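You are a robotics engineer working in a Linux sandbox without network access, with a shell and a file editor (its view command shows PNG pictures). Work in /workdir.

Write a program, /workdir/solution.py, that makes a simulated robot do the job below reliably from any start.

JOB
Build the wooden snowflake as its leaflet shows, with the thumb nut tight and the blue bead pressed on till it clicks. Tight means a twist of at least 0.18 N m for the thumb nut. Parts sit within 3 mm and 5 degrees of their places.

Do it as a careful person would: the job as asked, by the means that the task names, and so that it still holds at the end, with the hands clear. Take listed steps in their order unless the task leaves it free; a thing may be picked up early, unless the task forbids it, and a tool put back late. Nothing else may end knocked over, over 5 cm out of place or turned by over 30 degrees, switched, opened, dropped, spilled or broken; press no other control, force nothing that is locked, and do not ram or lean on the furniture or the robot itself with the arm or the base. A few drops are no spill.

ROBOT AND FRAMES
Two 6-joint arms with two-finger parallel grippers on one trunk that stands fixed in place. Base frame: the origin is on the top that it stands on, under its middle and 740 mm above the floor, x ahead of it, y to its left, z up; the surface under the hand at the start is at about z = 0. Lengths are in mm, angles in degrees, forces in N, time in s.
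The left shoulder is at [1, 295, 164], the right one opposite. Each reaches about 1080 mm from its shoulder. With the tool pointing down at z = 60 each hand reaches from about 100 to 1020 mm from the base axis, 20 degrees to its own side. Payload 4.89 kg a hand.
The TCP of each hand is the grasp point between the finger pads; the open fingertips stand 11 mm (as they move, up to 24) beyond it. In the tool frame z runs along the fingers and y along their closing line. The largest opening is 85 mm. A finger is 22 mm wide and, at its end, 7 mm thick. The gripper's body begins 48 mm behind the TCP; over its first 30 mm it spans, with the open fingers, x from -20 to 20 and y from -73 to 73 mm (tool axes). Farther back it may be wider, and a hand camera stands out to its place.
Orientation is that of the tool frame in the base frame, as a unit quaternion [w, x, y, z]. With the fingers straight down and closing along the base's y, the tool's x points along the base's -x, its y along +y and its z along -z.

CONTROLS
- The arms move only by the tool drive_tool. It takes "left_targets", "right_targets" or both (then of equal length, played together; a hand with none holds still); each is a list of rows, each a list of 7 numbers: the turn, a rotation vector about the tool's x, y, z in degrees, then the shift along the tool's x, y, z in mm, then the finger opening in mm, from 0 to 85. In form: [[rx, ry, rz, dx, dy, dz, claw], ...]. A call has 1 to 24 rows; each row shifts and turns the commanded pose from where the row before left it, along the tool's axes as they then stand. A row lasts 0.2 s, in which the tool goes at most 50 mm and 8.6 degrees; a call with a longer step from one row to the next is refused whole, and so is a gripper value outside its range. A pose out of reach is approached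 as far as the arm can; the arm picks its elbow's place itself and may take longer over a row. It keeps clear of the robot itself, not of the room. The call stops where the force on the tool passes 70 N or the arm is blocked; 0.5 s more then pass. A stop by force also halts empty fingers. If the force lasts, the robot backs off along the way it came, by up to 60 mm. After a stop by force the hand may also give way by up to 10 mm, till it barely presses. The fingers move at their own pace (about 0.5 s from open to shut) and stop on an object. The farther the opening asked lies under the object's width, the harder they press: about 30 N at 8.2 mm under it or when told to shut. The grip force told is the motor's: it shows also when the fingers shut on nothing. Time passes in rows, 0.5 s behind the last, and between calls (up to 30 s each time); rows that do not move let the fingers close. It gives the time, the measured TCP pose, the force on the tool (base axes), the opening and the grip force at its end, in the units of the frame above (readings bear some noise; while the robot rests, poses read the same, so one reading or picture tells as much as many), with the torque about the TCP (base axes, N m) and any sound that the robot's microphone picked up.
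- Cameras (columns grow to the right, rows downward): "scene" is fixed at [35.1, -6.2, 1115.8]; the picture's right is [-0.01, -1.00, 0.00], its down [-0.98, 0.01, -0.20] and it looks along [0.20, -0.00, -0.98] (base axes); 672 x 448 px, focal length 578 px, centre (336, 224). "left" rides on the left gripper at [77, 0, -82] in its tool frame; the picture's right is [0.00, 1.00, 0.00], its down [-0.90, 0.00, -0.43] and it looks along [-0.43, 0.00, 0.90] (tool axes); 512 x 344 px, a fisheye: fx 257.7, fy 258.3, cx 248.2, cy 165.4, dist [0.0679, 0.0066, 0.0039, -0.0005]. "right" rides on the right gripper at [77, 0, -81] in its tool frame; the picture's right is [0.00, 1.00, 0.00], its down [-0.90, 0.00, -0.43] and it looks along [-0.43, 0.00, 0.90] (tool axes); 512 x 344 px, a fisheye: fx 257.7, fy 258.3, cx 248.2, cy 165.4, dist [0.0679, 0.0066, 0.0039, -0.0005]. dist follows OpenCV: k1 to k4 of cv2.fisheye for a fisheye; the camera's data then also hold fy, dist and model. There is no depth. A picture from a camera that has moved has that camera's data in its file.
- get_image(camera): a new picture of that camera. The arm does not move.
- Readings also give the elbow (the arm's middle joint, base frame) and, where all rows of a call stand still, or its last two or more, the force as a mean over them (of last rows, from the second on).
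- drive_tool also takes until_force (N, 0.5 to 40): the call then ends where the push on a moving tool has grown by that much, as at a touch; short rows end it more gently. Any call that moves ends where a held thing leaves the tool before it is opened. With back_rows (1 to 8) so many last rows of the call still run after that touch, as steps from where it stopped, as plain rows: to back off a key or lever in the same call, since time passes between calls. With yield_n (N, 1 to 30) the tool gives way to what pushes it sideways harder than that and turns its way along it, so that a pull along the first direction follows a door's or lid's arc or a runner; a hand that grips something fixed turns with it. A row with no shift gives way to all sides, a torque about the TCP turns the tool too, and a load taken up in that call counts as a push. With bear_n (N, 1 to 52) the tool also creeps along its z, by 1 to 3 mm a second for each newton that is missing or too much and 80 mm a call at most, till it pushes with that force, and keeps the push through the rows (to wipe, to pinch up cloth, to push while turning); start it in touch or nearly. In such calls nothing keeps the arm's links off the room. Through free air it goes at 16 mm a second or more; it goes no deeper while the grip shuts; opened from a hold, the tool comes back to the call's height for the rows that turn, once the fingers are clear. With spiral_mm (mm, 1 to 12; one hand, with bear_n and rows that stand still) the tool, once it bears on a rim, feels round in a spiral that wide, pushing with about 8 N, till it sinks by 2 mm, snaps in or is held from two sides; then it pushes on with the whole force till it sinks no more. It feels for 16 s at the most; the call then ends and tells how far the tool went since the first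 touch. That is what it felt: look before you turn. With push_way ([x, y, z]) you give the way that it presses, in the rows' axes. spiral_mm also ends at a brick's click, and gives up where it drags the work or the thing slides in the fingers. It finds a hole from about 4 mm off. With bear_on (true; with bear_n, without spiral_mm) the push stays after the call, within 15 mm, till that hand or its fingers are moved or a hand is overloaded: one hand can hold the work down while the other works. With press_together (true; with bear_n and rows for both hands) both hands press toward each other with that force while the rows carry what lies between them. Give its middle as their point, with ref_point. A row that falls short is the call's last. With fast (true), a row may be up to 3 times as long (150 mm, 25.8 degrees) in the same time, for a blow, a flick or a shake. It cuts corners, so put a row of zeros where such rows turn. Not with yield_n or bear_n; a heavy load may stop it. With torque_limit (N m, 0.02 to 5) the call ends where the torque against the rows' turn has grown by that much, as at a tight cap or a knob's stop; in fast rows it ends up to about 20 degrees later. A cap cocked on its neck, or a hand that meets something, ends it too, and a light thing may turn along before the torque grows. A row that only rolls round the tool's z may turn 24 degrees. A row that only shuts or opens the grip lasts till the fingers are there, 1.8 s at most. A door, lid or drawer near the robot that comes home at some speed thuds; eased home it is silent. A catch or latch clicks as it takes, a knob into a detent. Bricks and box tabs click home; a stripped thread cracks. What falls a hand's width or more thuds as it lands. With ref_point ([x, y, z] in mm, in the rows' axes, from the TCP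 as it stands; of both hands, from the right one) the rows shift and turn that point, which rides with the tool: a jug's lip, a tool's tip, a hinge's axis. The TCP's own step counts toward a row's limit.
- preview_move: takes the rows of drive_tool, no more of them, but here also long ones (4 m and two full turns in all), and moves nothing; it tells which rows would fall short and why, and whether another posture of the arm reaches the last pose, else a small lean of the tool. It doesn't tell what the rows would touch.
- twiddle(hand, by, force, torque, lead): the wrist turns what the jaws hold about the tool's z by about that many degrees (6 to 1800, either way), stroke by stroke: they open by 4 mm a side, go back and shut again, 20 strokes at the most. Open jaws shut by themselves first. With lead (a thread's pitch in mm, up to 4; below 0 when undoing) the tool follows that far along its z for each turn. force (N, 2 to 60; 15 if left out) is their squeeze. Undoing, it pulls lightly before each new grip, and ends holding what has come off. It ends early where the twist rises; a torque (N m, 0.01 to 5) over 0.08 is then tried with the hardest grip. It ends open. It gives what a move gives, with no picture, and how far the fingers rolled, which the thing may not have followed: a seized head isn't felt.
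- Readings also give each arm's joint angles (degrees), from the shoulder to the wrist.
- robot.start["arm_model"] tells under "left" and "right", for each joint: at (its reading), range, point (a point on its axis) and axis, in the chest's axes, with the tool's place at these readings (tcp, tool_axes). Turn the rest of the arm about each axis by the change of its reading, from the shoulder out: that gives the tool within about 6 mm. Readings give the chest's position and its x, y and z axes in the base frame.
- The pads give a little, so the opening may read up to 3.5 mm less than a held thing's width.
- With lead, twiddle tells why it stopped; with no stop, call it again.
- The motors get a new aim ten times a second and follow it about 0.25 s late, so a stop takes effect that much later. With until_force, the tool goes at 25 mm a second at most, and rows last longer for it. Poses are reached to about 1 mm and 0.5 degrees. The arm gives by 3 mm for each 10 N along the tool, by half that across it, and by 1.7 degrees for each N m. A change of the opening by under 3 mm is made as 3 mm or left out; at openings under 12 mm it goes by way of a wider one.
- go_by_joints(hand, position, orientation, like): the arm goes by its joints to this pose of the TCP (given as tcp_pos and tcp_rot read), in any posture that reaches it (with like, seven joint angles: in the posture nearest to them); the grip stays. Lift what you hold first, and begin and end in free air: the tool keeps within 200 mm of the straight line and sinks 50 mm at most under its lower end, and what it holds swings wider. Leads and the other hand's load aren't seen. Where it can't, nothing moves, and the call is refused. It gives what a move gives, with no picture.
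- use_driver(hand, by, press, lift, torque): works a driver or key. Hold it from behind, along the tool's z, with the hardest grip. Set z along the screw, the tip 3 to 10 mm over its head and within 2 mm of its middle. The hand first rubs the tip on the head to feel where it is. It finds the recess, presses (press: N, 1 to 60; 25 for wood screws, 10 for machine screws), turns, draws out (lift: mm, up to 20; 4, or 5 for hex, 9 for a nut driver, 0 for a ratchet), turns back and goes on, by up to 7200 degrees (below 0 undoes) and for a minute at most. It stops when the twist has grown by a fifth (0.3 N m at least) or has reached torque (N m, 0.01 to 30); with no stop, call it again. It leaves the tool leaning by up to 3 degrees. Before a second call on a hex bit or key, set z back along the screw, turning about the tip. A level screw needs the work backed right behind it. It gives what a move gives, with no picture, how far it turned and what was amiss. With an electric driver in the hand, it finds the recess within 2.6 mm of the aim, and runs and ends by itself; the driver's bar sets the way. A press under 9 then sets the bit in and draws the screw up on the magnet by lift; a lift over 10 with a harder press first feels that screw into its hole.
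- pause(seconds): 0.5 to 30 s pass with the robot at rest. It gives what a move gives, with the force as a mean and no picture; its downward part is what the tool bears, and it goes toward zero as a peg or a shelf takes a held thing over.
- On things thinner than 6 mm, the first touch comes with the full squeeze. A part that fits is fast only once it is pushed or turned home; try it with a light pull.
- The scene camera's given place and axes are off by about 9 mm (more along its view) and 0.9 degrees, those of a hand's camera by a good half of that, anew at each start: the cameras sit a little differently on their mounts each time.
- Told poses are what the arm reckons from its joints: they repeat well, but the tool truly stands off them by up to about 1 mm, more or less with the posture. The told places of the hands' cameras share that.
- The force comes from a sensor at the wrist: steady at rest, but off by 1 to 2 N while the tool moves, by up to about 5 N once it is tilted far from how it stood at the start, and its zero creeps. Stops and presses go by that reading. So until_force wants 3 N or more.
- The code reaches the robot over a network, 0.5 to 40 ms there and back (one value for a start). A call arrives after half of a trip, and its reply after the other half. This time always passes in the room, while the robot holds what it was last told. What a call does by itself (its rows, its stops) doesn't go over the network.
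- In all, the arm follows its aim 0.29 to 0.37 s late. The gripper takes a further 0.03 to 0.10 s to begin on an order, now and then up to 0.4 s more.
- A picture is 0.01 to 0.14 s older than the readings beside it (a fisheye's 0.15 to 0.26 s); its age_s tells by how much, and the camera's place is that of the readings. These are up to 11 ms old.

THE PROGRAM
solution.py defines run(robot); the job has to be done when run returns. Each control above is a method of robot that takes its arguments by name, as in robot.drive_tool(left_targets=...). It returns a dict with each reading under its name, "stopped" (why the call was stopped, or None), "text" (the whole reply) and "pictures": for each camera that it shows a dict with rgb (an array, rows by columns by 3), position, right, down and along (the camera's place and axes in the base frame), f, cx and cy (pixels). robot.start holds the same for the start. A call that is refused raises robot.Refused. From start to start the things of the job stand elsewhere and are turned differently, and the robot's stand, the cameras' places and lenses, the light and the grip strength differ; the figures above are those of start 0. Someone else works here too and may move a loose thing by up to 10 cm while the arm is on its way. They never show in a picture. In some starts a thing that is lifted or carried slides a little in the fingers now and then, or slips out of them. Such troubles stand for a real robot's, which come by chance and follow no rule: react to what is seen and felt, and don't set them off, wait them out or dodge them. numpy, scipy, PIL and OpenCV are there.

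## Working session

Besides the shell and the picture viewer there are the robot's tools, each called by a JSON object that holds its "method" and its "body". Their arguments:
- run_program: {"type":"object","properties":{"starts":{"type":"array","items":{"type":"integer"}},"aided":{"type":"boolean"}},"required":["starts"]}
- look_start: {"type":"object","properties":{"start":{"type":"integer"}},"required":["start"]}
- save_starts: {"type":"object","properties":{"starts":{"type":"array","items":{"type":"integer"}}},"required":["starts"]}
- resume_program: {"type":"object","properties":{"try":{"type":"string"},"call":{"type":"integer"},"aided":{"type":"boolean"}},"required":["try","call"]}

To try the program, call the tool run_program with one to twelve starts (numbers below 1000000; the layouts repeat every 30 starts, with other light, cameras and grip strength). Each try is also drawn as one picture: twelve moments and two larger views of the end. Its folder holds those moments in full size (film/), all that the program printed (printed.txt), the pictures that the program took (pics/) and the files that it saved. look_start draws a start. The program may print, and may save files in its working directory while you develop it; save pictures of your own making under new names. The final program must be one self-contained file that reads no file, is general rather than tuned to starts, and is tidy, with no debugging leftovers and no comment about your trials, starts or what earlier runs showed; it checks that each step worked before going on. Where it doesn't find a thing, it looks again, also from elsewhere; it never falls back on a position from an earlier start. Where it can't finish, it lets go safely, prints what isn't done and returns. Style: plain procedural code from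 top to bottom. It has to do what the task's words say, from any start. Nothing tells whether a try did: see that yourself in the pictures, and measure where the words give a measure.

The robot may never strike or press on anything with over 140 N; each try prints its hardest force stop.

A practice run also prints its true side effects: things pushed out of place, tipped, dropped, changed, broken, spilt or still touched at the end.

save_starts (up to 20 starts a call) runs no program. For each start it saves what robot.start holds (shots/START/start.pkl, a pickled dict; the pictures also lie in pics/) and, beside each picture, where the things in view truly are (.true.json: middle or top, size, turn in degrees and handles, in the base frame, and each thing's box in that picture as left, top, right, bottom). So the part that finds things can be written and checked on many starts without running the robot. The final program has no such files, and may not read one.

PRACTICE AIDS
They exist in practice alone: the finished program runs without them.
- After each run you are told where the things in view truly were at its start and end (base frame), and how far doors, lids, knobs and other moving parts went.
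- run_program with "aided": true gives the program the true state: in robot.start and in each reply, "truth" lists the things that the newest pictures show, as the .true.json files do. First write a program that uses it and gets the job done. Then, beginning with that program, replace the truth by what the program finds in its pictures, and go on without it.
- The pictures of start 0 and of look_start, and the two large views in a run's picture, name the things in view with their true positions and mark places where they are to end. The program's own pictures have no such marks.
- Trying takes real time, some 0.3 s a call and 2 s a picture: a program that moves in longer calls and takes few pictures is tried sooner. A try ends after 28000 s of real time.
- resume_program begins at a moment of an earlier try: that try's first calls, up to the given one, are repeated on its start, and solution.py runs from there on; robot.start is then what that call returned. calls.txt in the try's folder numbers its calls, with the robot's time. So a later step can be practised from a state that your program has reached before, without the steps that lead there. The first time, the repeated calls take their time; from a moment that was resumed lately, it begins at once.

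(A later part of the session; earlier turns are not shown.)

```bash
cd /workdir && cat src/p1.py src/p2.py
```

```text
"""Builds the wooden snowflake: long arms, short arms, cover, thumb nut, bead.

Lengths are in mm and angles in degrees. A thing on the table is a dict with
its "kind" and its "pose" (x, y, yaw); an arm's yaw points from tenon to head.
A hand's pose is a pair of the TCP's position and the tool's axes (columns).
"""
import itertools
import re

import cv2
import numpy as np
from scipy import ndimage
from scipy.optimize import least_squares
from scipy.sparse.csgraph import dijkstra
from scipy.spatial.transform import Rotation


# ---------------------------------------------------------------- geometry

UP = np.array([0.0, 0.0, 1.0])


def unit(v):
    return v / np.linalg.norm(v, axis=-1, keepdims=True)


def wrap(angle, period=360.0):
    return (angle + period / 2) % period - period / 2


def heading(angle):
    a = np.radians(angle)
    return np.stack([np.cos(a), np.sin(a), 0 * a], -1)


def bearing(v):
    return np.degrees(np.arctan2(v[..., 1], v[..., 0]))


def turn(vector):
    """Rotation matrix of a rotation vector."""
    flat = np.radians(vector).reshape(-1, 3)
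    return Rotation.from_rotvec(flat).as_matrix().reshape(*np.shape(vector), 3)


def turn_between(a, b):
    """The rotation vector, in a's own axes, that takes the axes a to b."""
    return np.degrees(Rotation.from_matrix(np.swapaxes(a, -1, -2) @ b).as_rotvec())


def point(xy, z=0.0):
    return np.asarray(xy, float)[..., :2] @ np.eye(2, 3) + z * UP


def apart(a, b):
    return np.linalg.norm(point(a) - point(b), axis=-1)


def laid(points, pose):
    """Points of a part's own plane, with the part at this pose."""
    return np.asarray(points)[..., :2] @ turn(pose[2] * UP)[:2, :2].T + pose[:2]


def circle(radius, corners):
    return radius * heading(np.arange(corners) * 360 / corners)[:, :2]


def mirrored(half):
    half = np.array(half)
    return np.vstack([half * [1, -1], half[-2:0:-1]])


def arm_outline(flank, head_at, head_radius):
    head = [head_at, 0] + head_radius * heading(np.arange(-120, 121, 30))[:, :2]
    flank = np.array(flank)
    return np.vstack([flank * [1, -1], head, flank[::-1]])


def hub_outline():
    sectors = []
    for k in range(16):
        depth, inner, mouth = (43.58, 5.47, 4.11) if k % 2 else (34.57, 6.28, 4.13)
        corners = [(62.03, -mouth), (depth, -inner), (depth, inner), (62.03, mouth), (62.04, 12.34)]
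        sectors.append(laid(corners, (0, 0, 22.5 * k)))
    return np.vstack(sectors)


# ---------------------------------------------------------------- the kit

OUTLINE = {
    "hub": hub_outline(),
    "long": arm_outline([(-58.67, 5.79), (-30.82, 3.61), (-30.82, 7.49), (-17.84, 15.44), (-5.8, 17.73),
                         (6.13, 15.99), (20, 10.53), (33.96, 5.9)], 46.15, 12.52),
    "short": arm_outline([(-37.34, 4.97), (-18.27, 3.59), (-18.27, 5.28), (-7.55, 7.43), (0.52, 7.83),
                          (10.75, 6.41), (18.93, 4.88)], 27.52, 9.83),
    "cover": circle(54.9, 36),
    "nut": circle(13.8, 24),
    "bead": circle(9, 16),
    "lying bead": circle(9, 16),
    "hole": circle(3.3, 16)[::-1],
    "long pattern": mirrored([(-26.2, 0), (-18, 7.6), (-12, 11.5), (-6, 12.8), (2, 11.5), (14, 7.9), (24, 3.2),
                              (30.3, 0), (36, 6.4), (39, 7.7), (44, 6.6), (50, 3.8), (55.3, 0)]),
    "short pattern": mirrored([(-15, 0), (-10, 2.9), (-5, 4.6), (2, 4), (12, 1.8), (17.3, 0), (22, 5), (24, 5.6),
                               (28, 4.4), (34.7, 0)]),
}
DISCS = {    # each part as discs along its axis: place and radius
    "hub": [(0, 63.3)],
    "long": [(-53, 7), (-43, 5.5), (-32, 7), (-19, 15), (-6, 18), (8, 16), (22, 10), (33, 7), (46, 12.6)],
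    "short": [(-32, 6), (-22, 5.5), (-12, 7), (0, 8), (12, 6.5), (27.5, 10)],
    "cover": [(0, 55)],
    "nut": [(0, 14)],
    "bead": [(0, 9)],
    "lying bead": [(0, 12)],
}
SKIN = {"bead": np.vstack([np.c_[circle(radius, 24), np.full(24, z)]
                           for radius, z in [(8.8, 0), *(9 * heading(np.arange(0, 90, 12))[:, :2] + [0, 9])]])}
SKIN["lying bead"] = (SKIN["bead"] - 9 * UP) @ turn([0, -90, 0]) + 9 * UP    # its yaw points to its dome
FACE = dict.fromkeys([*OUTLINE, "flake"], 12) | dict.fromkeys(SKIN, 9) | {"cover": 4}    # the outline's height
COUNT = {"hub": 1, "long": 8, "short": 8, "cover": 1, "nut": 1, "bead": 1}
SYMMETRY = dict.fromkeys(OUTLINE, 360) | {"hub": 45, "flake": 45, "cover": 0, "nut": 0, "bead": 0, "hole": 0}
ARMS = ("long", "short")
LENGTH = {"long": 117.3, "short": 74.7}
SEAT = {"long": 93.7, "short": 81.4}    # from the stud to the middle of a fitted arm
PLAY = 0.8    # an arm goes in this far out of its seat, to clear the pocket's end
FLAKE_RADIUS, STUD_TOP, BOSS_TOP = 153, 50.0, 28.0


def pocket_kind(pocket):
    return "short" if pocket % 2 else "long"


def pocket_pose(hub, pocket, out=0.0):
    """Where the arm of this pocket lies, or would lie if drawn out by so much."""
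    yaw = hub[..., 2] + 22.5 * pocket
    return point(hub) + (SEAT[pocket_kind(pocket)] + out) * heading(yaw) + yaw[..., None] * UP


def contour(corners, step=1.5, trim=1.0):
    """Points along an outline, clear of its corners, and the outward normals there."""
    points, normals = [], []
    for a, b in zip(corners, np.roll(corners, -1, 0)):
        length = np.linalg.norm(b - a)
        count = int((length - 2 * trim) / step) + 1
        shares = np.linspace(trim, length - trim, count) / length if count > 1 else [0.5]
        points += [[*(a + s * (b - a)), 0] for s in shares]
        normals += [[(b - a)[1] / length, (a - b)[0] / length, 0]] * len(shares)
    return np.array(points), np.array(normals)


def outside_hub(kind):
    """Which points of an arm's contour stand clear of the hub once the arm is fitted."""
    return CONTOUR[kind][0][:, 0] > 65 - SEAT[kind]


def flake_contour():
    """The contour of all sixteen arms in the hub's frame, and the pocket that each point belongs to."""
    points, normals, pockets = [], [], []
    for pocket in range(16):
        kind, spin = pocket_kind(pocket), turn(22.5 * pocket * UP)
        along, outward = (a[outside_hub(kind)][::2] for a in CONTOUR[kind])
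        points += list((along + [SEAT[kind] + PLAY, 0, 0]) @ spin.T)
        normals += list(outward @ spin.T)
        pockets += [pocket] * len(along)
    return (np.array(points), np.array(normals)), np.array(pockets)


def face_contour(kind):
    """An arm's contour together with the inner edge of its engraved pattern."""
    points, normals = CONTOUR[kind + " pattern"]
    return np.vstack([points - 0.55 * normals, CONTOUR[kind][0]]), np.vstack([normals, CONTOUR[kind][1]])


CONTOUR = {kind: contour(corners) for kind, corners in OUTLINE.items()}
CONTOUR.update({kind + " pattern": face_contour(kind) for kind in ARMS})
CONTOUR["flake"], POCKET_OF = flake_contour()


def discs(kind, pose):
    """The part's footprint at one pose or at many: x, y and radius of each disc."""
    pose = np.asarray(pose, float)[..., None, :]
    along, radius = np.array(DISCS[kind], float).T
    middles = pose[..., :2] + along[:, None] * heading(pose[..., 2])[..., :2]
    return np.concatenate([middles, 0 * middles[..., :1] + radius[:, None]], -1)


def gap(a, b):
    """The least free distance between two sets of discs or balls, or between many such sets."""
    p, q = a[..., :-1], b[..., :-1]
    squares = (p * p).sum(-1)[..., :, None] + (q * q).sum(-1)[..., None, :] - 2 * p @ np.swapaxes(q, -1, -2)
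    between = np.sqrt(np.abs(squares)) - a[..., :, None, -1] - b[..., None, :, -1]
    return between.min((-1, -2), initial=1e3)


def fingertip(width):
    """How far the fingertips stand beyond the TCP at this opening."""
    return np.sqrt(57.5 ** 2 - (width / 2 - 5.5) ** 2) - 33


# ---------------------------------------------------------------- pictures

def colour_measures(rgb):
    """How green and how blue each pixel is, whatever its brightness."""
    log = np.log(cv2.GaussianBlur(rgb.astype(np.float32), (0, 0), 1.0) + 6)
    return log[..., 1] - (log[..., 0] + log[..., 2]) / 2, log[..., 2] - log[..., 0]


def mat_colour(rgb):
    """The mat's two colour measures as this camera renders them."""
    green, blue = colour_measures(rgb)
    mat = (green > 0.09) & (rgb[..., 1] > 50)
    return np.median(green[mat]), np.median(blue[mat])


def aim(view, mount):
    """Corrects the camera's told place by a shift and a turn on its mount."""
    position, axes = view["told"]
    view["position"] = position + axes @ mount[:3]
    view["axes"] = axes @ turn(mount[3:6])


def project(view, points):
    local = (points - view["position"]) @ view["axes"]
    radius = np.hypot(local[..., 0], local[..., 1]) + 1e-9
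    angle = np.minimum(np.arctan2(radius, local[..., 2]), 1.5)
    bent = angle * np.polyval([*view["dist"][::-1], 1], angle ** 2)
    return view["centre"] + view["focal"] * local[..., :2] * (bent / radius)[..., None]


def make_view(picture, pose, width, mount, colour):
    """A hand camera's picture with its geometry and the layers that the searches use."""
    left, _, right = np.linalg.svd(np.array([picture["right"], picture["down"], picture["along"]]).T)
    view = {"told": (np.array(picture["position"], float), left @ right), "dist": np.array(picture["dist"]),
            "centre": np.array([picture["cx"], picture["cy"]]), "focal": np.array([picture["f"], picture["fy"]]),
            "pose": pose}
    aim(view, mount)

    rgb = np.asarray(picture["rgb"], np.float32)
    clear = np.zeros(rgb.shape[:2], np.uint8)
    clear[3:-26, 3:-3] = 1
    tip = fingertip(width)
    for side, (x, y, z) in itertools.product((-1, 1), ((12, 10, (tip - 38, tip + 1)), (16, 32, (-70, tip - 27)))):
        box = np.array(list(itertools.product((-x, x), (side * (width / 2 - 0.5), side * (width / 2 + y)), z)))
        corners = project(view, pose[0] + box @ pose[1].T)
        cv2.fillConvexPoly(clear, cv2.convexHull(corners.round().astype(np.int32)), 0)

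    green, blue = colour_measures(rgb)
    green, blue = green - colour[0], blue - colour[1]
    mat = (green > -0.075) & (blue > -0.17) & (blue < 0.12) & (rgb[..., 1] > 25) & (rgb[..., 0] < 238)
    light = (rgb[..., 0] + rgb[..., 2]) / 2
    weight = cv2.erode(mat.astype(np.float32), np.ones((5, 5))) + 1e-9
    level = [cv2.GaussianBlur(layer, (0, 0), 12) + 0.01 * layer.mean() for layer in (light * weight, weight)]
    view["clear"] = clear.astype(np.float32)
    view["mat"] = mat.astype(np.float32)
    view["sure mat"] = cv2.erode(view["mat"], np.ones((3, 3)))
    brighter = (light * level[1] / level[0]).astype(np.float32)
    view["wood"] = np.clip((brighter - 1.05) / 0.3, 0, 1) * ~mat
    view["blue"] = np.clip(np.minimum((blue - green) / 0.3, (blue - 0.04) / 0.14), 0, 1).astype(np.float32)
    pale = np.maximum(1.3 * rgb[..., 2] - 0.3 * rgb[..., 0], 0)    # low for the parts' brown sides, as for the mat
    view["light"] = cv2.GaussianBlur(np.log(pale + 30), (0, 0), 0.5)
    view["other"] = -green
    view["solid"] = 1 - view["mat"]
    lines = cv2.morphologyEx(view["light"], cv2.MORPH_BLACKHAT, np.ones((5, 5)))
    view["lines"] = np.clip(cv2.dilate(lines, cv2.getStructuringElement(cv2.MORPH_CROSS, (3, 3))) / 0.15, 0, 1)
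    return view


def sample(view, layer, pixels):
    """A layer's values at these pixels, zero outside the picture."""
    flat = pixels.reshape(-1, 2)
    return ndimage.map_coordinates(view[layer], flat.T[::-1], order=1).reshape(pixels.shape[:-1])


def grid(xs, ys, z):
    return np.stack(np.broadcast_arrays(xs[:, None], ys[None, :], float(z)), -1)


# ---------------------------------------------------------------- finding and measuring parts

CLOSE = 270    # up to this distance a picture shows the engraving


def stencil(outlines, yaw, cell, lined):
    """Weights that give a layer's mean inside these outlines, or on them if lined, less its mean just beside."""
    half = int((max(np.linalg.norm(o, axis=1).max() for o in outlines) + 5) / cell) + 2
    size, fine = 2 * half + 1, 3
    inside = np.zeros((size * fine, size * fine), np.uint8)
    for outline in outlines:
        corners = (laid(outline, (0, 0, yaw))[:, ::-1] / cell + half + 0.5) * fine - 0.5
        corners = [(corners * 16).round().astype(np.int32)]
        if lined:
            cv2.polylines(inside, corners, True, 1, shift=4)
        else:
            cv2.fillPoly(inside, corners, 1, shift=4)
    away = cv2.distanceTransform(1 - inside, cv2.DIST_L2, 3) * cell / fine
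    parts = [cv2.resize(m.astype(np.float32), (size, size), interpolation=cv2.INTER_AREA)
             for m in (inside, (away > (2 if lined else 0.5)) & (away < 5))]
    return parts[0] / parts[0].sum() - parts[1] / parts[1].sum()


def match(view, kind, low, high, cell, outlines=None, height=None):
    """Poses between the corners low and high where the picture looks like this part, best first."""
    xs, ys = np.arange(low[0], high[0], cell), np.arange(low[1], high[1], cell)
    pixels = project(view, grid(xs, ys, height or FACE[kind]))
    name = {"nut": "solid", "bead": "blue", "pattern": "lines"}.get(kind.split()[-1], "wood")
    layer = sample(view, name, pixels)
    if name == "wood":
        layer = np.roll(cv2.morphologyEx(layer, cv2.MORPH_CLOSE, np.ones((2, 2)), anchor=(0, 0)), (1, 1), (0, 1))
    layer = (layer - 0.5) * sample(view, "clear", pixels)
    best, yaws = np.full(layer.shape, -1.0), np.zeros(layer.shape)
    for yaw in np.arange(0, 360 if outlines else SYMMETRY[kind] or 1, 3 if outlines or cell < 2 else 5):
        weights = stencil(outlines or [OUTLINE[kind]], yaw, cell, name == "lines")
        score = cv2.filter2D(layer, -1, weights, borderType=cv2.BORDER_CONSTANT)
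        yaws[score > best] = yaw
        best = np.maximum(best, score)
    least = {"blue": 0.3, "lines": 0.35}.get(name, 0.45)
    rows, columns = np.nonzero((best == ndimage.maximum_filter(best, int(20 / cell))) & (best > least))
    return np.c_[xs[rows], ys[columns], yaws[rows, columns]][np.argsort(-best[rows, columns])]


def posed(points, pose):
    """Points of a part's face at a full pose: x, y, yaw, height, pitch, roll."""
    axes = turn(pose[2] * UP) @ turn([pose[5], pose[4], 0])
    return points @ axes.T + [pose[0], pose[1], pose[3]]


def find_edges(view, layer, points, normals, pose, reach):
    """Where the layer drops near each contour point: the pixel, the way across and whether it is usable."""
    at = project(view, posed(points, pose))
    along = project(view, posed(points + 0.2 * np.cross(UP, normals), pose)) - at
    across = unit(np.stack([-along[:, 1], along[:, 0]], -1))
    steps = np.arange(-reach - 1.5, reach + 1.51, 0.25)
    line = at[:, None] + steps[:, None] * across[:, None]
    values = sample(view, layer, line)
    drop = values[:, :-4] - values[:, 4:]
    rows = np.arange(len(points))
    peak = np.argmax(drop[:, 4:-4], 1) + 4
    around = peak[:, None] + np.arange(-4, 5)
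    weight = np.clip(drop[rows[:, None], around] - drop[rows, peak][:, None] / 2, 1e-9, None)
    offset = (weight * steps[2:-2][around]).sum(1) / weight.sum(1)
    visible = sample(view, "clear", line[:, [4, -5]]).min(1) > 0.99
    sharp = (drop[rows, peak] > (0.045 if layer == "light" else 0.02)) & (np.abs(offset) < reach - 0.1)
    return at + offset[:, None] * across, across, visible, visible & sharp


def fit_outline(view, kind, pose, height=None, slack=1e-3, keep=None, reaches=(5, 3, 2, 1.5)):
    """Fits a part's outline to the picture's edges.

    Returns the full pose, the share of the contour that is in view and the share of that which fits.
    slack is how far height, pitch and roll may stray; keep picks contour points.
    """
    layer = "other" if kind == "nut" else "light"
    points, normals = CONTOUR[kind]
    if keep is not None:
        points, normals = points[keep], normals[keep]
    first = np.array([*pose[:3], FACE[kind] if height is None else height, 0, 0, 0.25], float)
    spread = np.array([20, 20, 20 if SYMMETRY[kind] else 1e-3, slack, slack, slack / 2, 0.5])
    full = first.copy()
    for reach in reaches:
        edges, across, visible, usable = find_edges(view, layer, points, normals, full, reach)

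        def misfit(q):
            return ((edges - project(view, posed(points, q))) * across).sum(1) - q[6]

        for _ in range(4):
            error = misfit(full)
            slope = np.array([error - misfit(full + step) for step in 0.01 * np.eye(7)]).T / 0.01
            weight = usable / (1 + (error / (0.2 * reach)) ** 2) / 0.6 ** 2
            full += np.linalg.solve((slope.T * weight) @ slope + np.diag(spread ** -2.0),
                                    (slope.T * weight) @ error + (first - full) / spread ** 2)
    fitting = usable & (np.abs(misfit(full)) < 0.7)
    return full[:6], visible.mean(), fitting.sum() / max(visible.sum(), 1)


def fit_bead(view, kind, pose, base=0.0):
    """Fits the bead's silhouette to the blue patch there; returns what fit_outline returns."""
    middle = project(view, point(pose, base + 9))
    around = middle + np.vstack([circle(radius, 8) for radius in (1, 3, 5)])
    labels, count = ndimage.label(view["blue"] > max(0.3, sample(view, "blue", around).max() / 2))
    pixels = np.argwhere(labels)[:, ::-1]
    if not count:
        return np.r_[pose, base, 0, 0], 0.0, 0.0
    column, row = pixels[np.argmin(np.linalg.norm(pixels - middle, axis=1))]
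    patch = np.argwhere(labels == labels[row, column])[:, ::-1]
    ways = heading(np.arange(0, 360, 15))[:, :2].T

    def skin(q):
        return project(view, posed(SKIN[kind], [*q, base, 0, 0]))

    def misfit(q):
        excess = (patch @ ways).max(0) - (skin(q) @ ways).max(0)
        return excess - np.clip(excess.mean(), -0.5, 0.6)    # less what blur accounts for

    starts = [point(pose, yaw) for yaw in range(0, SYMMETRY[kind] or 1, 60)]
    results = [least_squares(misfit, start, bounds=(start - [8, 8, 40], start + [8, 8, 40])) for start in starts]
    best = min(results, key=lambda result: result.cost)
    return np.r_[best.x, base, 0, 0], sample(view, "clear", skin(best.x)).mean(), np.exp(-best.fun ** 2 / 2.3).mean()


def engraved(view, kind, full):
    """What share of an arm's pattern the picture shows, with the arm at this full pose."""
    return sample(view, "lines", project(view, posed(contour(OUTLINE[kind + " pattern"])[0], full))).mean()


def looks_right(view, kind, full):
    """Tells the nut by its hole, the bead by its colour and, from close by, an arm's face by its pattern."""
    def ring(layer, radius):
        return np.median(sample(view, layer, project(view, point(circle(radius, 12) + full[:2], FACE[kind]))))

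    if kind in ARMS:
        return np.linalg.norm(point(full) - view["position"]) > CLOSE or engraved(view, kind, full) > 0.3
    if kind == "nut":
        return ring("light", 1.2) < ring("light", 8.5) - 0.12
    if kind == "lying bead" and fit_bead(view, "bead", full[:3])[2] > 0.9:    # it may as well be standing
        return False
    return kind not in SKIN or ring("blue", 4.5) > 0.65


def mat_around(view, kind, pose):
    """What share of a part's surroundings is mat."""
    hull = cv2.convexHull(OUTLINE[kind].astype(np.float32))[:, 0]
    points, normals = contour(hull, 5)
    pixels = project(view, posed(points + 14 * normals, [*pose, 0, 0, 0]))
    clear = sample(view, "clear", pixels)
    return sample(view, "mat", pixels) @ clear / max(clear.sum(), 1)


def detect(view, kinds, taken):
    """The parts that lie flat and well in view, apart from the discs in taken."""
    place = view["position"]
    extent = min(1.7 * place[2], 520)
    cells = grid(place[0] + np.arange(-extent, extent, 10), place[1] + np.arange(-extent, extent, 10), 0)
    near = np.linalg.norm(cells[..., :2] - place[:2], axis=-1) < extent
    cells = cells[near & (sample(view, "mat", project(view, cells)) > 0.5)]
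    things = []
    for kind in kinds if len(cells) else ():
        for pose in match(view, kind, cells.min(0) - 10, cells.max(0) + 10, 2.0):
            distance = np.linalg.norm(point(pose) - place)
            if gap(discs(kind, pose), taken) < -5 or mat_around(view, kind, pose) < (0.5 if distance < CLOSE else 0.7):
                continue
            if kind in SKIN:
                full, visible, fitting = fit_bead(view, kind, pose)
            else:
                reach = np.clip(900 / distance, 2.2, 5)
                _, visible, fitting = fit_outline(view, kind, pose, slack=3, reaches=(reach, reach, 2.5, 2, 1.5))
                full = fit_outline(view, kind, pose, reaches=(reach, reach, 2.5, 2))[0]
            if visible > 0.85 and fitting > 0.75 and looks_right(view, kind, full):
                things.append({"kind": kind, "pose": full[:3], "distance": distance})
                taken = np.vstack([taken, discs(kind, full[:3])])
    return things


def sight_lines(view, kind, place):
    """The ways from the camera to both ends of each arm near this place that shows its face, at whatever height."""
    ends, lines = np.outer([-0.5, 0.5], [LENGTH[kind], 0, 0]), []
    for height in (15, 24):
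        for pose in match(view, kind + " pattern", place - 170, place + 170, 1.25, height=height)[:16]:
            full, visible, fitting = fit_outline(view, kind + " pattern", pose, height, 12, reaches=(3, 3, 2.5, 2, 1.5))
            if visible > 0.85 and fitting > 0.6 and engraved(view, kind, full) > 0.7:
                lines.append(unit(posed(ends, full) - view["position"]))
    return lines


def detect_faces(views, kind, place):
    """The arms near this place that lie face up, also on top of others, with the heights of their two ends."""
    cameras, arms = np.array([view["position"] for view in views]), []
    for lines in itertools.product(*(sight_lines(view, kind, place) for view in views)):
        across = np.eye(3) - np.einsum("vei,vej->evij", lines, lines)
        ends = np.linalg.solve(across.sum(1), np.einsum("evij,vj->ei", across, cameras)[..., None])[..., 0]
        miss = np.abs(np.einsum("evij,evj->evi", across, ends[:, None] - cameras)).max()
        error = miss + abs(np.linalg.norm(ends[1] - ends[0]) - LENGTH[kind]) / 2
        if error < 2.5 and 5 < ends[:, 2].min() and ends[:, 2].max() < 50:
            pose = np.array([*ends.mean(0)[:2], bearing(ends[1] - ends[0])])
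            arms.append({"kind": kind, "pose": pose, "tops": ends[:, 2], "error": error})
    return sorted(arms, key=lambda arm: arm["error"])


def detect_bars(views, place, taken):
    """The poses of things on the mat, apart from the discs in taken, that are as long as a short arm and as slim."""
    cells = grid(place[0] + np.arange(-170, 170), place[1] + np.arange(-170, 170), 8)
    solid = gap(np.concatenate([cells[..., :2], np.ones((340, 340, 1))], -1)[..., None, :], taken) > 2
    clear = np.ones_like(solid)
    for view in views:
        solid &= sample(view, "solid", project(view, cells)) > 0.5
        clear &= sample(view, "clear", project(view, cells)) > 0.99
    labels, count = ndimage.label(ndimage.binary_opening(solid, np.ones((4, 4))))
    poses = []
    for patch in (labels == label for label in range(1, count + 1)):
        middle, sides, _ = cv2.minAreaRect(cells[patch][:, :2].astype(np.float32))
        if clear[patch].all() and abs(max(sides) - LENGTH["short"]) < 8 and 8 < min(sides) < 26:
            spread = cells[patch][:, :2] - cells[patch][:, :2].mean(0)
            poses.append(np.array([*middle, bearing(np.linalg.eigh(spread.T @ spread)[1][:, 1])]))
    return poses
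```

```bash
cd /workdir && cat src/p3.py src/p5.py
```

```text
# ---------------------------------------------------------------- the room

HANDS = ("left", "right")
CELL = 5.0
MAP_X, MAP_Y = np.arange(-60, 1000, CELL), np.arange(-1300, 1100, CELL)
MAP = grid(MAP_X, MAP_Y, 0)
LEAFLET_DEPTH, LEAFLET_HEIGHT, LEAFLET_LEAN = 195, 275, 29
CLUTTER_HEIGHT = 65
MAST = np.array([[0, 0, z, 55] for z in range(0, 171, 34)]
                + [[-0.216 * (z - 170), 0, z, 45] for z in range(200, 900, 40)], float)

state = {}


class Setback(Exception):
    """A step went wrong and may be tried again."""


class OutOfReach(Setback):
    """No pose was found for a step; it may be tried again with narrower margins."""


def other(hand):
    return "right" if hand == "left" else "left"


def painted(flat, margin):
    """The map's cells that lie within this margin of these discs."""
    cells = np.zeros(MAP.shape[:2], np.uint8)
    for row, column, radius in np.round((flat - [MAP_X[0], MAP_Y[0], -margin]) / CELL).astype(int).tolist():
        cv2.circle(cells, (column, row), radius, 1, -1)
    return cells > 0


def on_map(layer, places):
    cells = np.round((places[..., :2] - MAP[0, 0, :2]) / CELL).astype(int)
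    return layer[tuple(np.moveaxis(np.clip(cells, 0, np.array(layer.shape) - 1), -1, 0))]


def update_room():
    """Places the walls where the mat was seen to end, and a leaning leaflet wherever it ends early.

    Any other broad patch that is neither mat nor a part of the kit is clutter, to be kept clear of.
    """
    patches = ndimage.label(ndimage.binary_opening(state["mat"], np.ones((6, 2))))[0]
    mat = patches == np.argmax(np.bincount(patches[patches > 0]))
    depth = np.where(mat, MAP_X[:, None], MAP_X[0]).max(0)
    back, right = ndimage.median_filter(depth, 9).max() + CELL / 2, MAP_Y[mat.any(0)][0] - CELL / 2
    strange = state["seen"] & ~state["mat"] & ~state["explained"] & (MAP[..., 0] < back) & (MAP[..., 1] > right)
    foot, leaflets = back - LEAFLET_DEPTH, []
    for columns, in ndimage.find_objects(ndimage.label(ndimage.median_filter(depth, 3) < foot + 30)[0]):
        if np.ptp(MAP_Y[columns]) > 130:
            front = np.clip(np.percentile(depth[columns], 70) + CELL / 2, foot - 40, foot + 3)
            leaflets.append((front, MAP_Y[columns][0] - CELL / 2, MAP_Y[columns][-1] + CELL / 2))
            strange[MAP_X > front - 10, columns] = False
    clutter = cv2.morphologyEx(strange.astype(np.uint8), cv2.MORPH_CLOSE, np.ones((7, 7)))
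    clutter = cv2.morphologyEx(clutter, cv2.MORPH_OPEN, np.ones((13, 13)))
    state["room"] = {"back": back, "right": right, "leaflets": leaflets,
                     "clutter": CELL * np.clip(cv2.distanceTransform(1 - clutter, cv2.DIST_L2, 5) - 2, 0, 200)}


def room_gap(balls):
    """How far each ball (x, y, z, radius) keeps from the walls, the leaflets and the clutter."""
    x, y, z, radius = np.moveaxis(balls, -1, 0)
    room, slope = state["room"], heading(-LEAFLET_LEAN)
    free = np.minimum.reduce([room["back"] - x, y - room["right"],
                              np.hypot(on_map(room["clutter"], balls), np.maximum(z - CLUTTER_HEIGHT, 0))])
    for front, low, high in room["leaflets"]:
        ahead = np.maximum((front - x) * slope[0] - z * slope[1], z - LEAFLET_HEIGHT)
        beside = np.maximum(low - y, y - high)
        outside = np.hypot(np.maximum(ahead, 0), np.maximum(beside, 0))
        free = np.minimum(free, outside + np.minimum(np.maximum(ahead, beside), 0))
    return free - radius


# ---------------------------------------------------------------- the arms of the robot

SIDE = {"left": -1.0, "right": 1.0}
JOINT_LOW, JOINT_HIGH = np.array([-165, -90, 12, -60, 15, -171]), np.array([165, 108, 160, 268, 165, 171])
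NOTHING, NOWHERE = np.zeros((0, 4)), np.zeros((0, 3))    # no balls, no discs


def shoulder(hand):
    return np.array([60, -420 * SIDE[hand], 164.0])


def tool_down(yaw, lean=0.0, way=0.0):
    """Tool axes with the camera on the side opposite yaw, and the wrist leaning towards way."""
    yaw, lean, way = np.broadcast_arrays(yaw, lean, way)
    return turn(lean[..., None] * heading(way + 90.0)) @ turn(yaw[..., None] * UP) * [-1, 1, -1]


def wrist_frame(hand, position, along):
    """The wrist's middle, the arm's heading and its plane's normal, and the last but one joint's axis."""
    wrist = position - 242 * along
    out = wrist - shoulder(hand)
    offset = np.arcsin(np.minimum(134 / np.hypot(out[..., 0], out[..., 1]), 1))
    forward = heading(bearing(out) - SIDE[hand] * np.degrees(offset))
    normal = SIDE[hand] * np.cross(UP, forward)
    return wrist, forward, normal, unit(-SIDE[hand] * np.cross(normal, along))


def wrist_roll(hand, position, axes):
    zero = -wrist_frame(hand, position, axes[..., 2])[3]
    sine = (np.cross(zero, axes[..., 0]) * axes[..., 2]).sum(-1)
    return SIDE[hand] * np.degrees(np.arctan2(sine, (zero * axes[..., 0]).sum(-1)))


def string(start, end, count, radius):
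    """Balls strung from start to end."""
    start, end = np.broadcast_arrays(start, end)
    middles = start[..., None, :] + np.linspace(0, 1, count)[:, None] * (end - start)[..., None, :]
    return np.concatenate([middles, 0 * middles[..., :1] + radius], -1)


def pedestal(hand):
    return np.vstack([string(shoulder(hand) - 164 * UP, shoulder(hand) - 100 * UP, 3, 75),
                      string(shoulder(hand) - 60 * UP, shoulder(hand) + 20 * UP, 3, 60)])


def on_tool(position, axes, balls):
    middles = position[..., None, :] + balls[:, :3] @ np.swapaxes(axes, -1, -2)
    return np.concatenate([middles, 0 * middles[..., :1] + balls[:, 3:]], -1)


def arm_shape(hand, position, axes, width):
    """The arm at these poses as balls (upper arm, forearm, wrist, fingers) and its margin to the joints' ends."""
    along = axes[..., 2]
    wrist, forward, normal, axis = wrist_frame(hand, position, along)
    base, bend = shoulder(hand), wrist - 100 * axis
    out, up = ((bend - base) * forward).sum(-1), bend[..., 2] - base[2]
    elbow = np.arccos(np.clip((out ** 2 + up ** 2 - 425 ** 2 - 392 ** 2) / (2 * 425 * 392), -1, 1))
    lift = np.arctan2(out, up) - np.arctan2(392 * np.sin(elbow), 425 + 392 * np.cos(elbow))
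    pitch = (np.arctan2((axis * forward).sum(-1), axis[..., 2]) + np.pi / 2) % (2 * np.pi)
    joints = np.stack([SIDE[hand] * bearing(forward), np.degrees(lift), np.degrees(elbow),
                       np.degrees(lift + elbow + np.pi - pitch), np.degrees(np.arccos((normal * along).sum(-1))),
                       wrist_roll(hand, position, axes)], -1)
    margin = np.minimum(joints - JOINT_LOW, JOINT_HIGH - joints).min(-1)
    margin = np.minimum(4 * margin, np.linalg.norm((wrist - base)[..., :2], axis=-1) - 170)

    top = base + 425 * (np.sin(lift)[..., None] * forward + np.cos(lift)[..., None] * UP)
    upper = np.concatenate([string(base + 70 * normal, base + 150 * normal, 2, 62),
                            string(base + 138 * normal, top + 138 * normal, 8, 53)[..., 1:, :]], -2)
    fore = np.concatenate([string(top + 30 * normal, top + 147 * normal, 3, 56),
                           string(top + 7 * normal, bend - 127 * normal, 9, 41)[..., 1:-1, :]], -2)
    gripper = np.array([(0, 0, -215, 42), (0, 0, -175, 42), (0, 0, -135, 42), (0, 0, -95, 42), (78, 0, -92, 27),
                        (45, 0, -105, 22), (0, -48, -58, 24), (0, 0, -58, 24), (0, 48, -58, 24)], float)
    distal = np.concatenate([string(bend - 140 * normal, bend, 4, 42), string(bend + 50 * axis, wrist, 2, 42),
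                             on_tool(position, axes, gripper)], -2)
    fingers = np.array([(0, side * (width / 2 + y), fingertip(width) - z, radius) for side in (-1, 1)
                        for y, z, radius in ((1, 8, 11), (5, 28, 13), (14, 50, 17))])
    return upper, fore, distal, on_tool(position, axes, fingers), margin


def margins(hand, position, axes, width=85.0, neighbour=None, load=NOTHING):
    """What room is left at these poses; below zero the arm does not reach or comes too near something.

    The columns are for the room's things, the joints' ends, the arm itself, the rest of the robot and the table.
    neighbour is the other hand's pose, its parking pose if left out; load is balls in the tool's frame.
    The room's things get a wider berth after a knock, and the robot's own parts after it has refused to pass them.
    """
    upper, fore, distal, fingers, margin = arm_shape(hand, position, axes, width)
    load = on_tool(position, axes, load)
    ends = np.concatenate([fingers, load], -2)
    links = np.concatenate([upper, fore, distal], -2)
    whole = np.concatenate([links, ends], -2)
    beside = arm_shape(other(hand), *(neighbour or state["parking"][other(hand)]), 85.0)[:4]
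    room = [room_gap(links).min(-1) - 14, room_gap(fingers).min(-1) - 4, room_gap(load).min(-1, initial=1e3) - 4]
    itself = [gap(distal, upper) - 38, gap(ends, upper) - 25,
              gap(distal, pedestal(hand)) - 42, gap(ends, pedestal(hand)) - 25]
    robot = [gap(whole, beside[0]) - 44, gap(whole, np.vstack([*beside[1:], pedestal(other(hand))])) - 30,
             gap(whole, MAST) - 20]
    return np.stack([np.min(room, 0) - 15 * state["knocks"], margin, np.min(itself, 0) - state["caution"],
                     np.min(robot, 0) - state["caution"], (links[..., 2] - links[..., 3]).min(-1) - 22], -1)


def clearance(*arguments):
    return margins(*arguments).min(-1)


def in_sight(place, cells, hand, pose):
    """Which of these places a camera sees past the robot's own parts, with this hand at this pose."""
    upper, fore = arm_shape(hand, *pose, 85.0)[:2]
    beside = arm_shape(other(hand), *state["aim"][other(hand)], 85.0)[:3]
    balls = np.vstack([upper, fore, *beside, MAST, pedestal("left"), pedestal("right")])
    middles = balls[:, :3] - place
    along = unit(cells - place) @ middles.T
    return ~((along > 0) & ((middles ** 2).sum(1) - along ** 2 < (balls[:, 3] + 15) ** 2)).any(-1)


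def choose_parking():
    """For each hand a high pose that leaves the middle of the table to the other."""
    for hand in HANDS:
        angle, radius = (a.ravel() for a in np.meshgrid(np.arange(-60, 61, 10.0), np.arange(340, 501, 40.0)))
        positions = point(shoulder(hand), 420) + radius[:, None] * heading(-SIDE[hand] * angle)
        axes = tool_down(-SIDE[hand] * angle)
        upper, fore, distal, _, margin = arm_shape(hand, positions, axes, 85.0)
        free = np.minimum(margin, room_gap(np.concatenate([upper, fore, distal], -2)).min(-1) - 20)
        best = np.argmax(5 * np.minimum(free, 15) - np.abs(angle - 30) - np.abs(radius - 420) / 10)
        state["parking"][hand] = positions[best], axes[best]


# ---------------------------------------------------------------- choosing grips and places

# Where a part may be taken: along its axis, how wide it is there, how high the fingertips stay,
# and the turns of the tool against the part. The first of each kind, unturned, is the one to fit it with.
GRIPS = {
    "hub": [(0, 6, 28, range(0, 360, 20))],
    "long": [(-5.8, 35.5, 1.5, (0, 180)), (46, 24.5, 1.5, (0, 180)), (-44, 10, 1.5, (0, 180)),
             (47, 24.5, 1.5, (25, 155, 205, 335))],
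    "short": [(30, 19.5, 2.0, (0, 180)), (0, 15.6, 1.5, (0, 180)), (-28, 9, 1.5, (0, 180)),
              (0, 74.7, 1.5, (90, 270)), (30, 19.5, 1.5, (25, 155, 205, 335))],
    "cover": [(0, 34, 6.0, range(0, 360, 20))],
    "nut": [(0, 27.5, 2.5, range(0, 360, 20))],
    "bead": [(0, 18, 1.5, range(0, 360, 20))],
    "lying bead": [(-2, 18, 1.5, (0, 180))],
}
LEANS = (0, -15, 15, -30, 30, 40, 50)    # of the wrist away from the camera's side
SQUEEZE = 9.0
HOVER = 30.0    # how far outside its pocket an arm is held to be measured


def grip_choices(kind, upright):
    """Grips as tool poses in the part's own frame, with the opening to come in with and a cost."""
    choices = []
    for number, (along, width, floor, turns) in enumerate(GRIPS[kind]):
        sideways = (0, -14, 14) if kind in ARMS and width < 17 else (0,)
        for twist, lean, tilt, play in itertools.product(turns, LEANS, sideways, (14, 8)):
            fitting = lean == tilt == 0 and (SYMMETRY[kind] != 360 or number == twist == 0)
            if (upright and not fitting) or width + play > 85:
                continue
            axes = tool_down(twist) @ turn([0, lean, 0]) @ turn([tilt, 0, 0])
            drop = np.abs(axes[2]) @ [11, (width + play) / 2 + 7 * bool(tilt), 0]
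            tips = np.array([along, 0, floor + drop]) + point(axes[:, 0]) * lean / 5.5
            choices.append({"position": tips - fingertip(width) * axes[:, 2], "axes": axes, "width": width,
                            "open": width + play, "along": along, "twist": twist, "lean": lean, "tilt": tilt,
                            "cost": abs(lean) * 4 + abs(tilt) * 25 + 40 * number + 60 * (play < 10)})
    return choices


def rolling_grips(kind):
    """A part's widest grips, each with the stance to let go in after rolling it onto its next side."""
    widest = max(grip[1] for grip in GRIPS[kind])
    ends = [grip for grip in grip_choices(kind, False) if grip["width"] == widest and grip["lean"] in (-30, 50)]
    return [{**grip, "release": {"position": end["position"], "axes": end["axes"]},
             "spin": np.sign(end["lean"]) * grip["axes"][:, 1]}
            for grip, end in itertools.permutations(ends, 2)
            if (grip["twist"], grip["open"]) == (end["twist"], end["open"])]


def raised_grips(arm):
    """Grips on an arm that lies on top of other parts, with the fingertips just above those."""
    grips = []
    for grip in grip_choices(arm["kind"], False):
        fingers = finger_discs(*grip_pose(grip, arm["pose"]), grip["open"])
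        beneath = max([FACE[t["kind"]] for t in state["things"] if gap(fingers, footprint(t)) < 2], default=0)
        top = np.interp(grip["along"] / LENGTH[arm["kind"]], (-0.5, 0.5), arm["tops"])
        rise = max(top - 12, beneath)
        if grip["twist"] % 180 == grip["tilt"] == 0 and abs(grip["lean"]) < 20 and top - rise > 5.5:
            grips.append({**grip, "position": grip["position"] + rise * UP, "cost": grip["cost"] + 40 * (rise - top)})
    return grips


def grip_pose(grip, pose):
    """The hand's pose for a grip on a part at this pose, or at many."""
    pose = np.asarray(pose, float)
    spin = turn(pose[..., 2:3] * UP)
    return point(pose) + spin @ grip["position"], spin @ grip["axes"]


def finger_discs(position, axes, width):
    """Where the fingers' pads and backs come down, as far up as they can meet a part."""
    finger = [*itertools.product((-7.5, 0, 7.5), [4], (0, 14)), *itertools.product((-3, 3), [9], (6, 14))]
    balls = np.array([(x, side * (width / 2 + y), fingertip(width) - z, 4.5) for side in (-1, 1) for x, y, z in finger])
    return on_tool(position, axes, balls)[..., [0, 1, 3]]


def approach_room(hand, position, axes, width, others):
    """The least room left while the open hand comes down to these poses among the discs of other parts."""
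    room = np.minimum(*(margins(hand, position + rise * UP, axes, width) for rise in (0, 40)))
    room = (room + state["leeway"] * np.array([0.25, 1, 1, 1, 0.3])).min(-1)
    return np.minimum(room, gap(finger_discs(position, axes, width), others) - 1.5 + state["leeway"] / 8)


def best_grips(thing, hands, grips, others=None):
    """Which of these grips can be had on the part, among the discs of others; cheapest first: cost, hand, grip."""
    if not grips:
        return []
    stacked = {key: np.array([grip[key] for grip in grips]) for key in ("position", "axes", "open")}
    spin = turn(thing["pose"][2] * UP)
    positions, axes = point(thing["pose"]) + stacked["position"] @ spin.T, spin @ stacked["axes"]
    others, options = np.vstack([footprints(thing) if others is None else others, state["snags"]]), []
    for hand, width in itertools.product(hands, set(stacked["open"])):
        chosen = np.flatnonzero(stacked["open"] == width)
        room = approach_room(hand, positions[chosen], axes[chosen], width, others)
        costs = effort(hand, positions[chosen], axes[chosen]) + 15 * np.maximum(8 + state["leeway"] - room, 0)
        options += [(cost + grips[i]["cost"] + state["random"].uniform(0, 60 * state["tries"]), hand, grips[i])
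                    for i, free, cost in zip(chosen, room, costs) if free > 0]
    options = sorted(options, key=lambda option: option[0])[:40]
    return [(cost, hand, grip) for cost, hand, grip in options
            if not state["leeway"] or allowed(hand, *grip_pose(grip, thing["pose"]), grip["open"])]


def served(hand, hubs):
    """For the hub at each of these poses, which pockets the hand can fill."""
    answers = []
    for pocket in range(16):
        grip = grip_choices(pocket_kind(pocket), True)[0]
        seat, hover = (grip_pose(grip, pocket_pose(hubs, pocket, out)) for out in (0, HOVER))
        answers.append(np.minimum(clearance(hand, *seat, grip["open"]),
                                  clearance(hand, hover[0] + CARRY * UP, hover[1], grip["open"])) > 2)
    return np.stack(answers, -1)


def choose_site():
    """Where to build: where the hub lies if there is room and both hands reach, else the handiest such place."""
    hub = the_hub()
    places = grid(np.arange(200, 430, 25.0), np.arange(-450, 451, 25.0), 0).reshape(-1, 3) + hub["pose"][2] * UP
    places = np.vstack([hub["pose"], places])
    rim = point(places, 0)[:, None] + point(circle(FLAKE_RADIUS, 24), 6)
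    rim = np.concatenate([rim, 0 * rim[..., :1]], -1)
    free = np.minimum(room_gap(rim).min(-1), gap(rim, np.vstack([MAST, pedestal("left"), pedestal("right")])))
    left, right = (served(hand, places) for hand in HANDS)
    crowd = sum(gap(np.c_[places[:, :2], np.full(len(places), FLAKE_RADIUS + 10)][:, None], footprint(t)) < 0
                for t in state["things"] if t is not hub)
    cost = (20 * np.maximum(12 - free, 0) + 100 * (~(left | right)).sum(1) + crowd + apart(places, hub["pose"]) / 200
            + np.maximum(14 - left.sum(1), 0) + np.maximum(14 - right.sum(1), 0))
    cost += (~on_map(state["mat"] | state["explained"], rim)).sum(1)
    cost[0] -= 3
    return places[np.argmin(cost)]


def spare_places(thing, hands, grips=None):
    """Free poses for a part, off the building site, where one of these hands can take it again; best first.

    It is to be taken by one of these grips, or else by the one that it is fitted with.
    """
    kind, site, rng = thing["kind"], state["site"], state["random"]
    cells = MAP[state["bare"] & (MAP[..., 0] > 60) & (apart(MAP, site) < 560)]
    poses = cells[rng.integers(len(cells), size=4000)] + rng.uniform(0, 360, (4000, 1)) * UP
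    flat = discs(kind, poses)
    bare = on_map(ndimage.distance_transform_edt(state["bare"]) * CELL, flat)
    taken = np.vstack([footprints(), [[*site[:2], FLAKE_RADIUS]]])
    free = np.minimum((bare - flat[..., 2]).min(-1) + 5, gap(flat, taken))
    poses, free = poses[free > 20][:700], free[free > 20][:700]
    grips = grips or grip_choices(kind, True)[:1]
    room = np.max([clearance(hand, *grip_pose(grip, poses), 85.0) for hand in hands for grip in grips], 0)
    cost = apart(poses, thing["pose"]) + apart(poses, site) / 2 + 6 * np.maximum(45 - np.minimum(free, room), 0)
    cost += np.abs(wrap(poses[:, 2] - thing["pose"][2])) / 2
    return poses[room > 10][np.argsort(cost[room > 10])]
```

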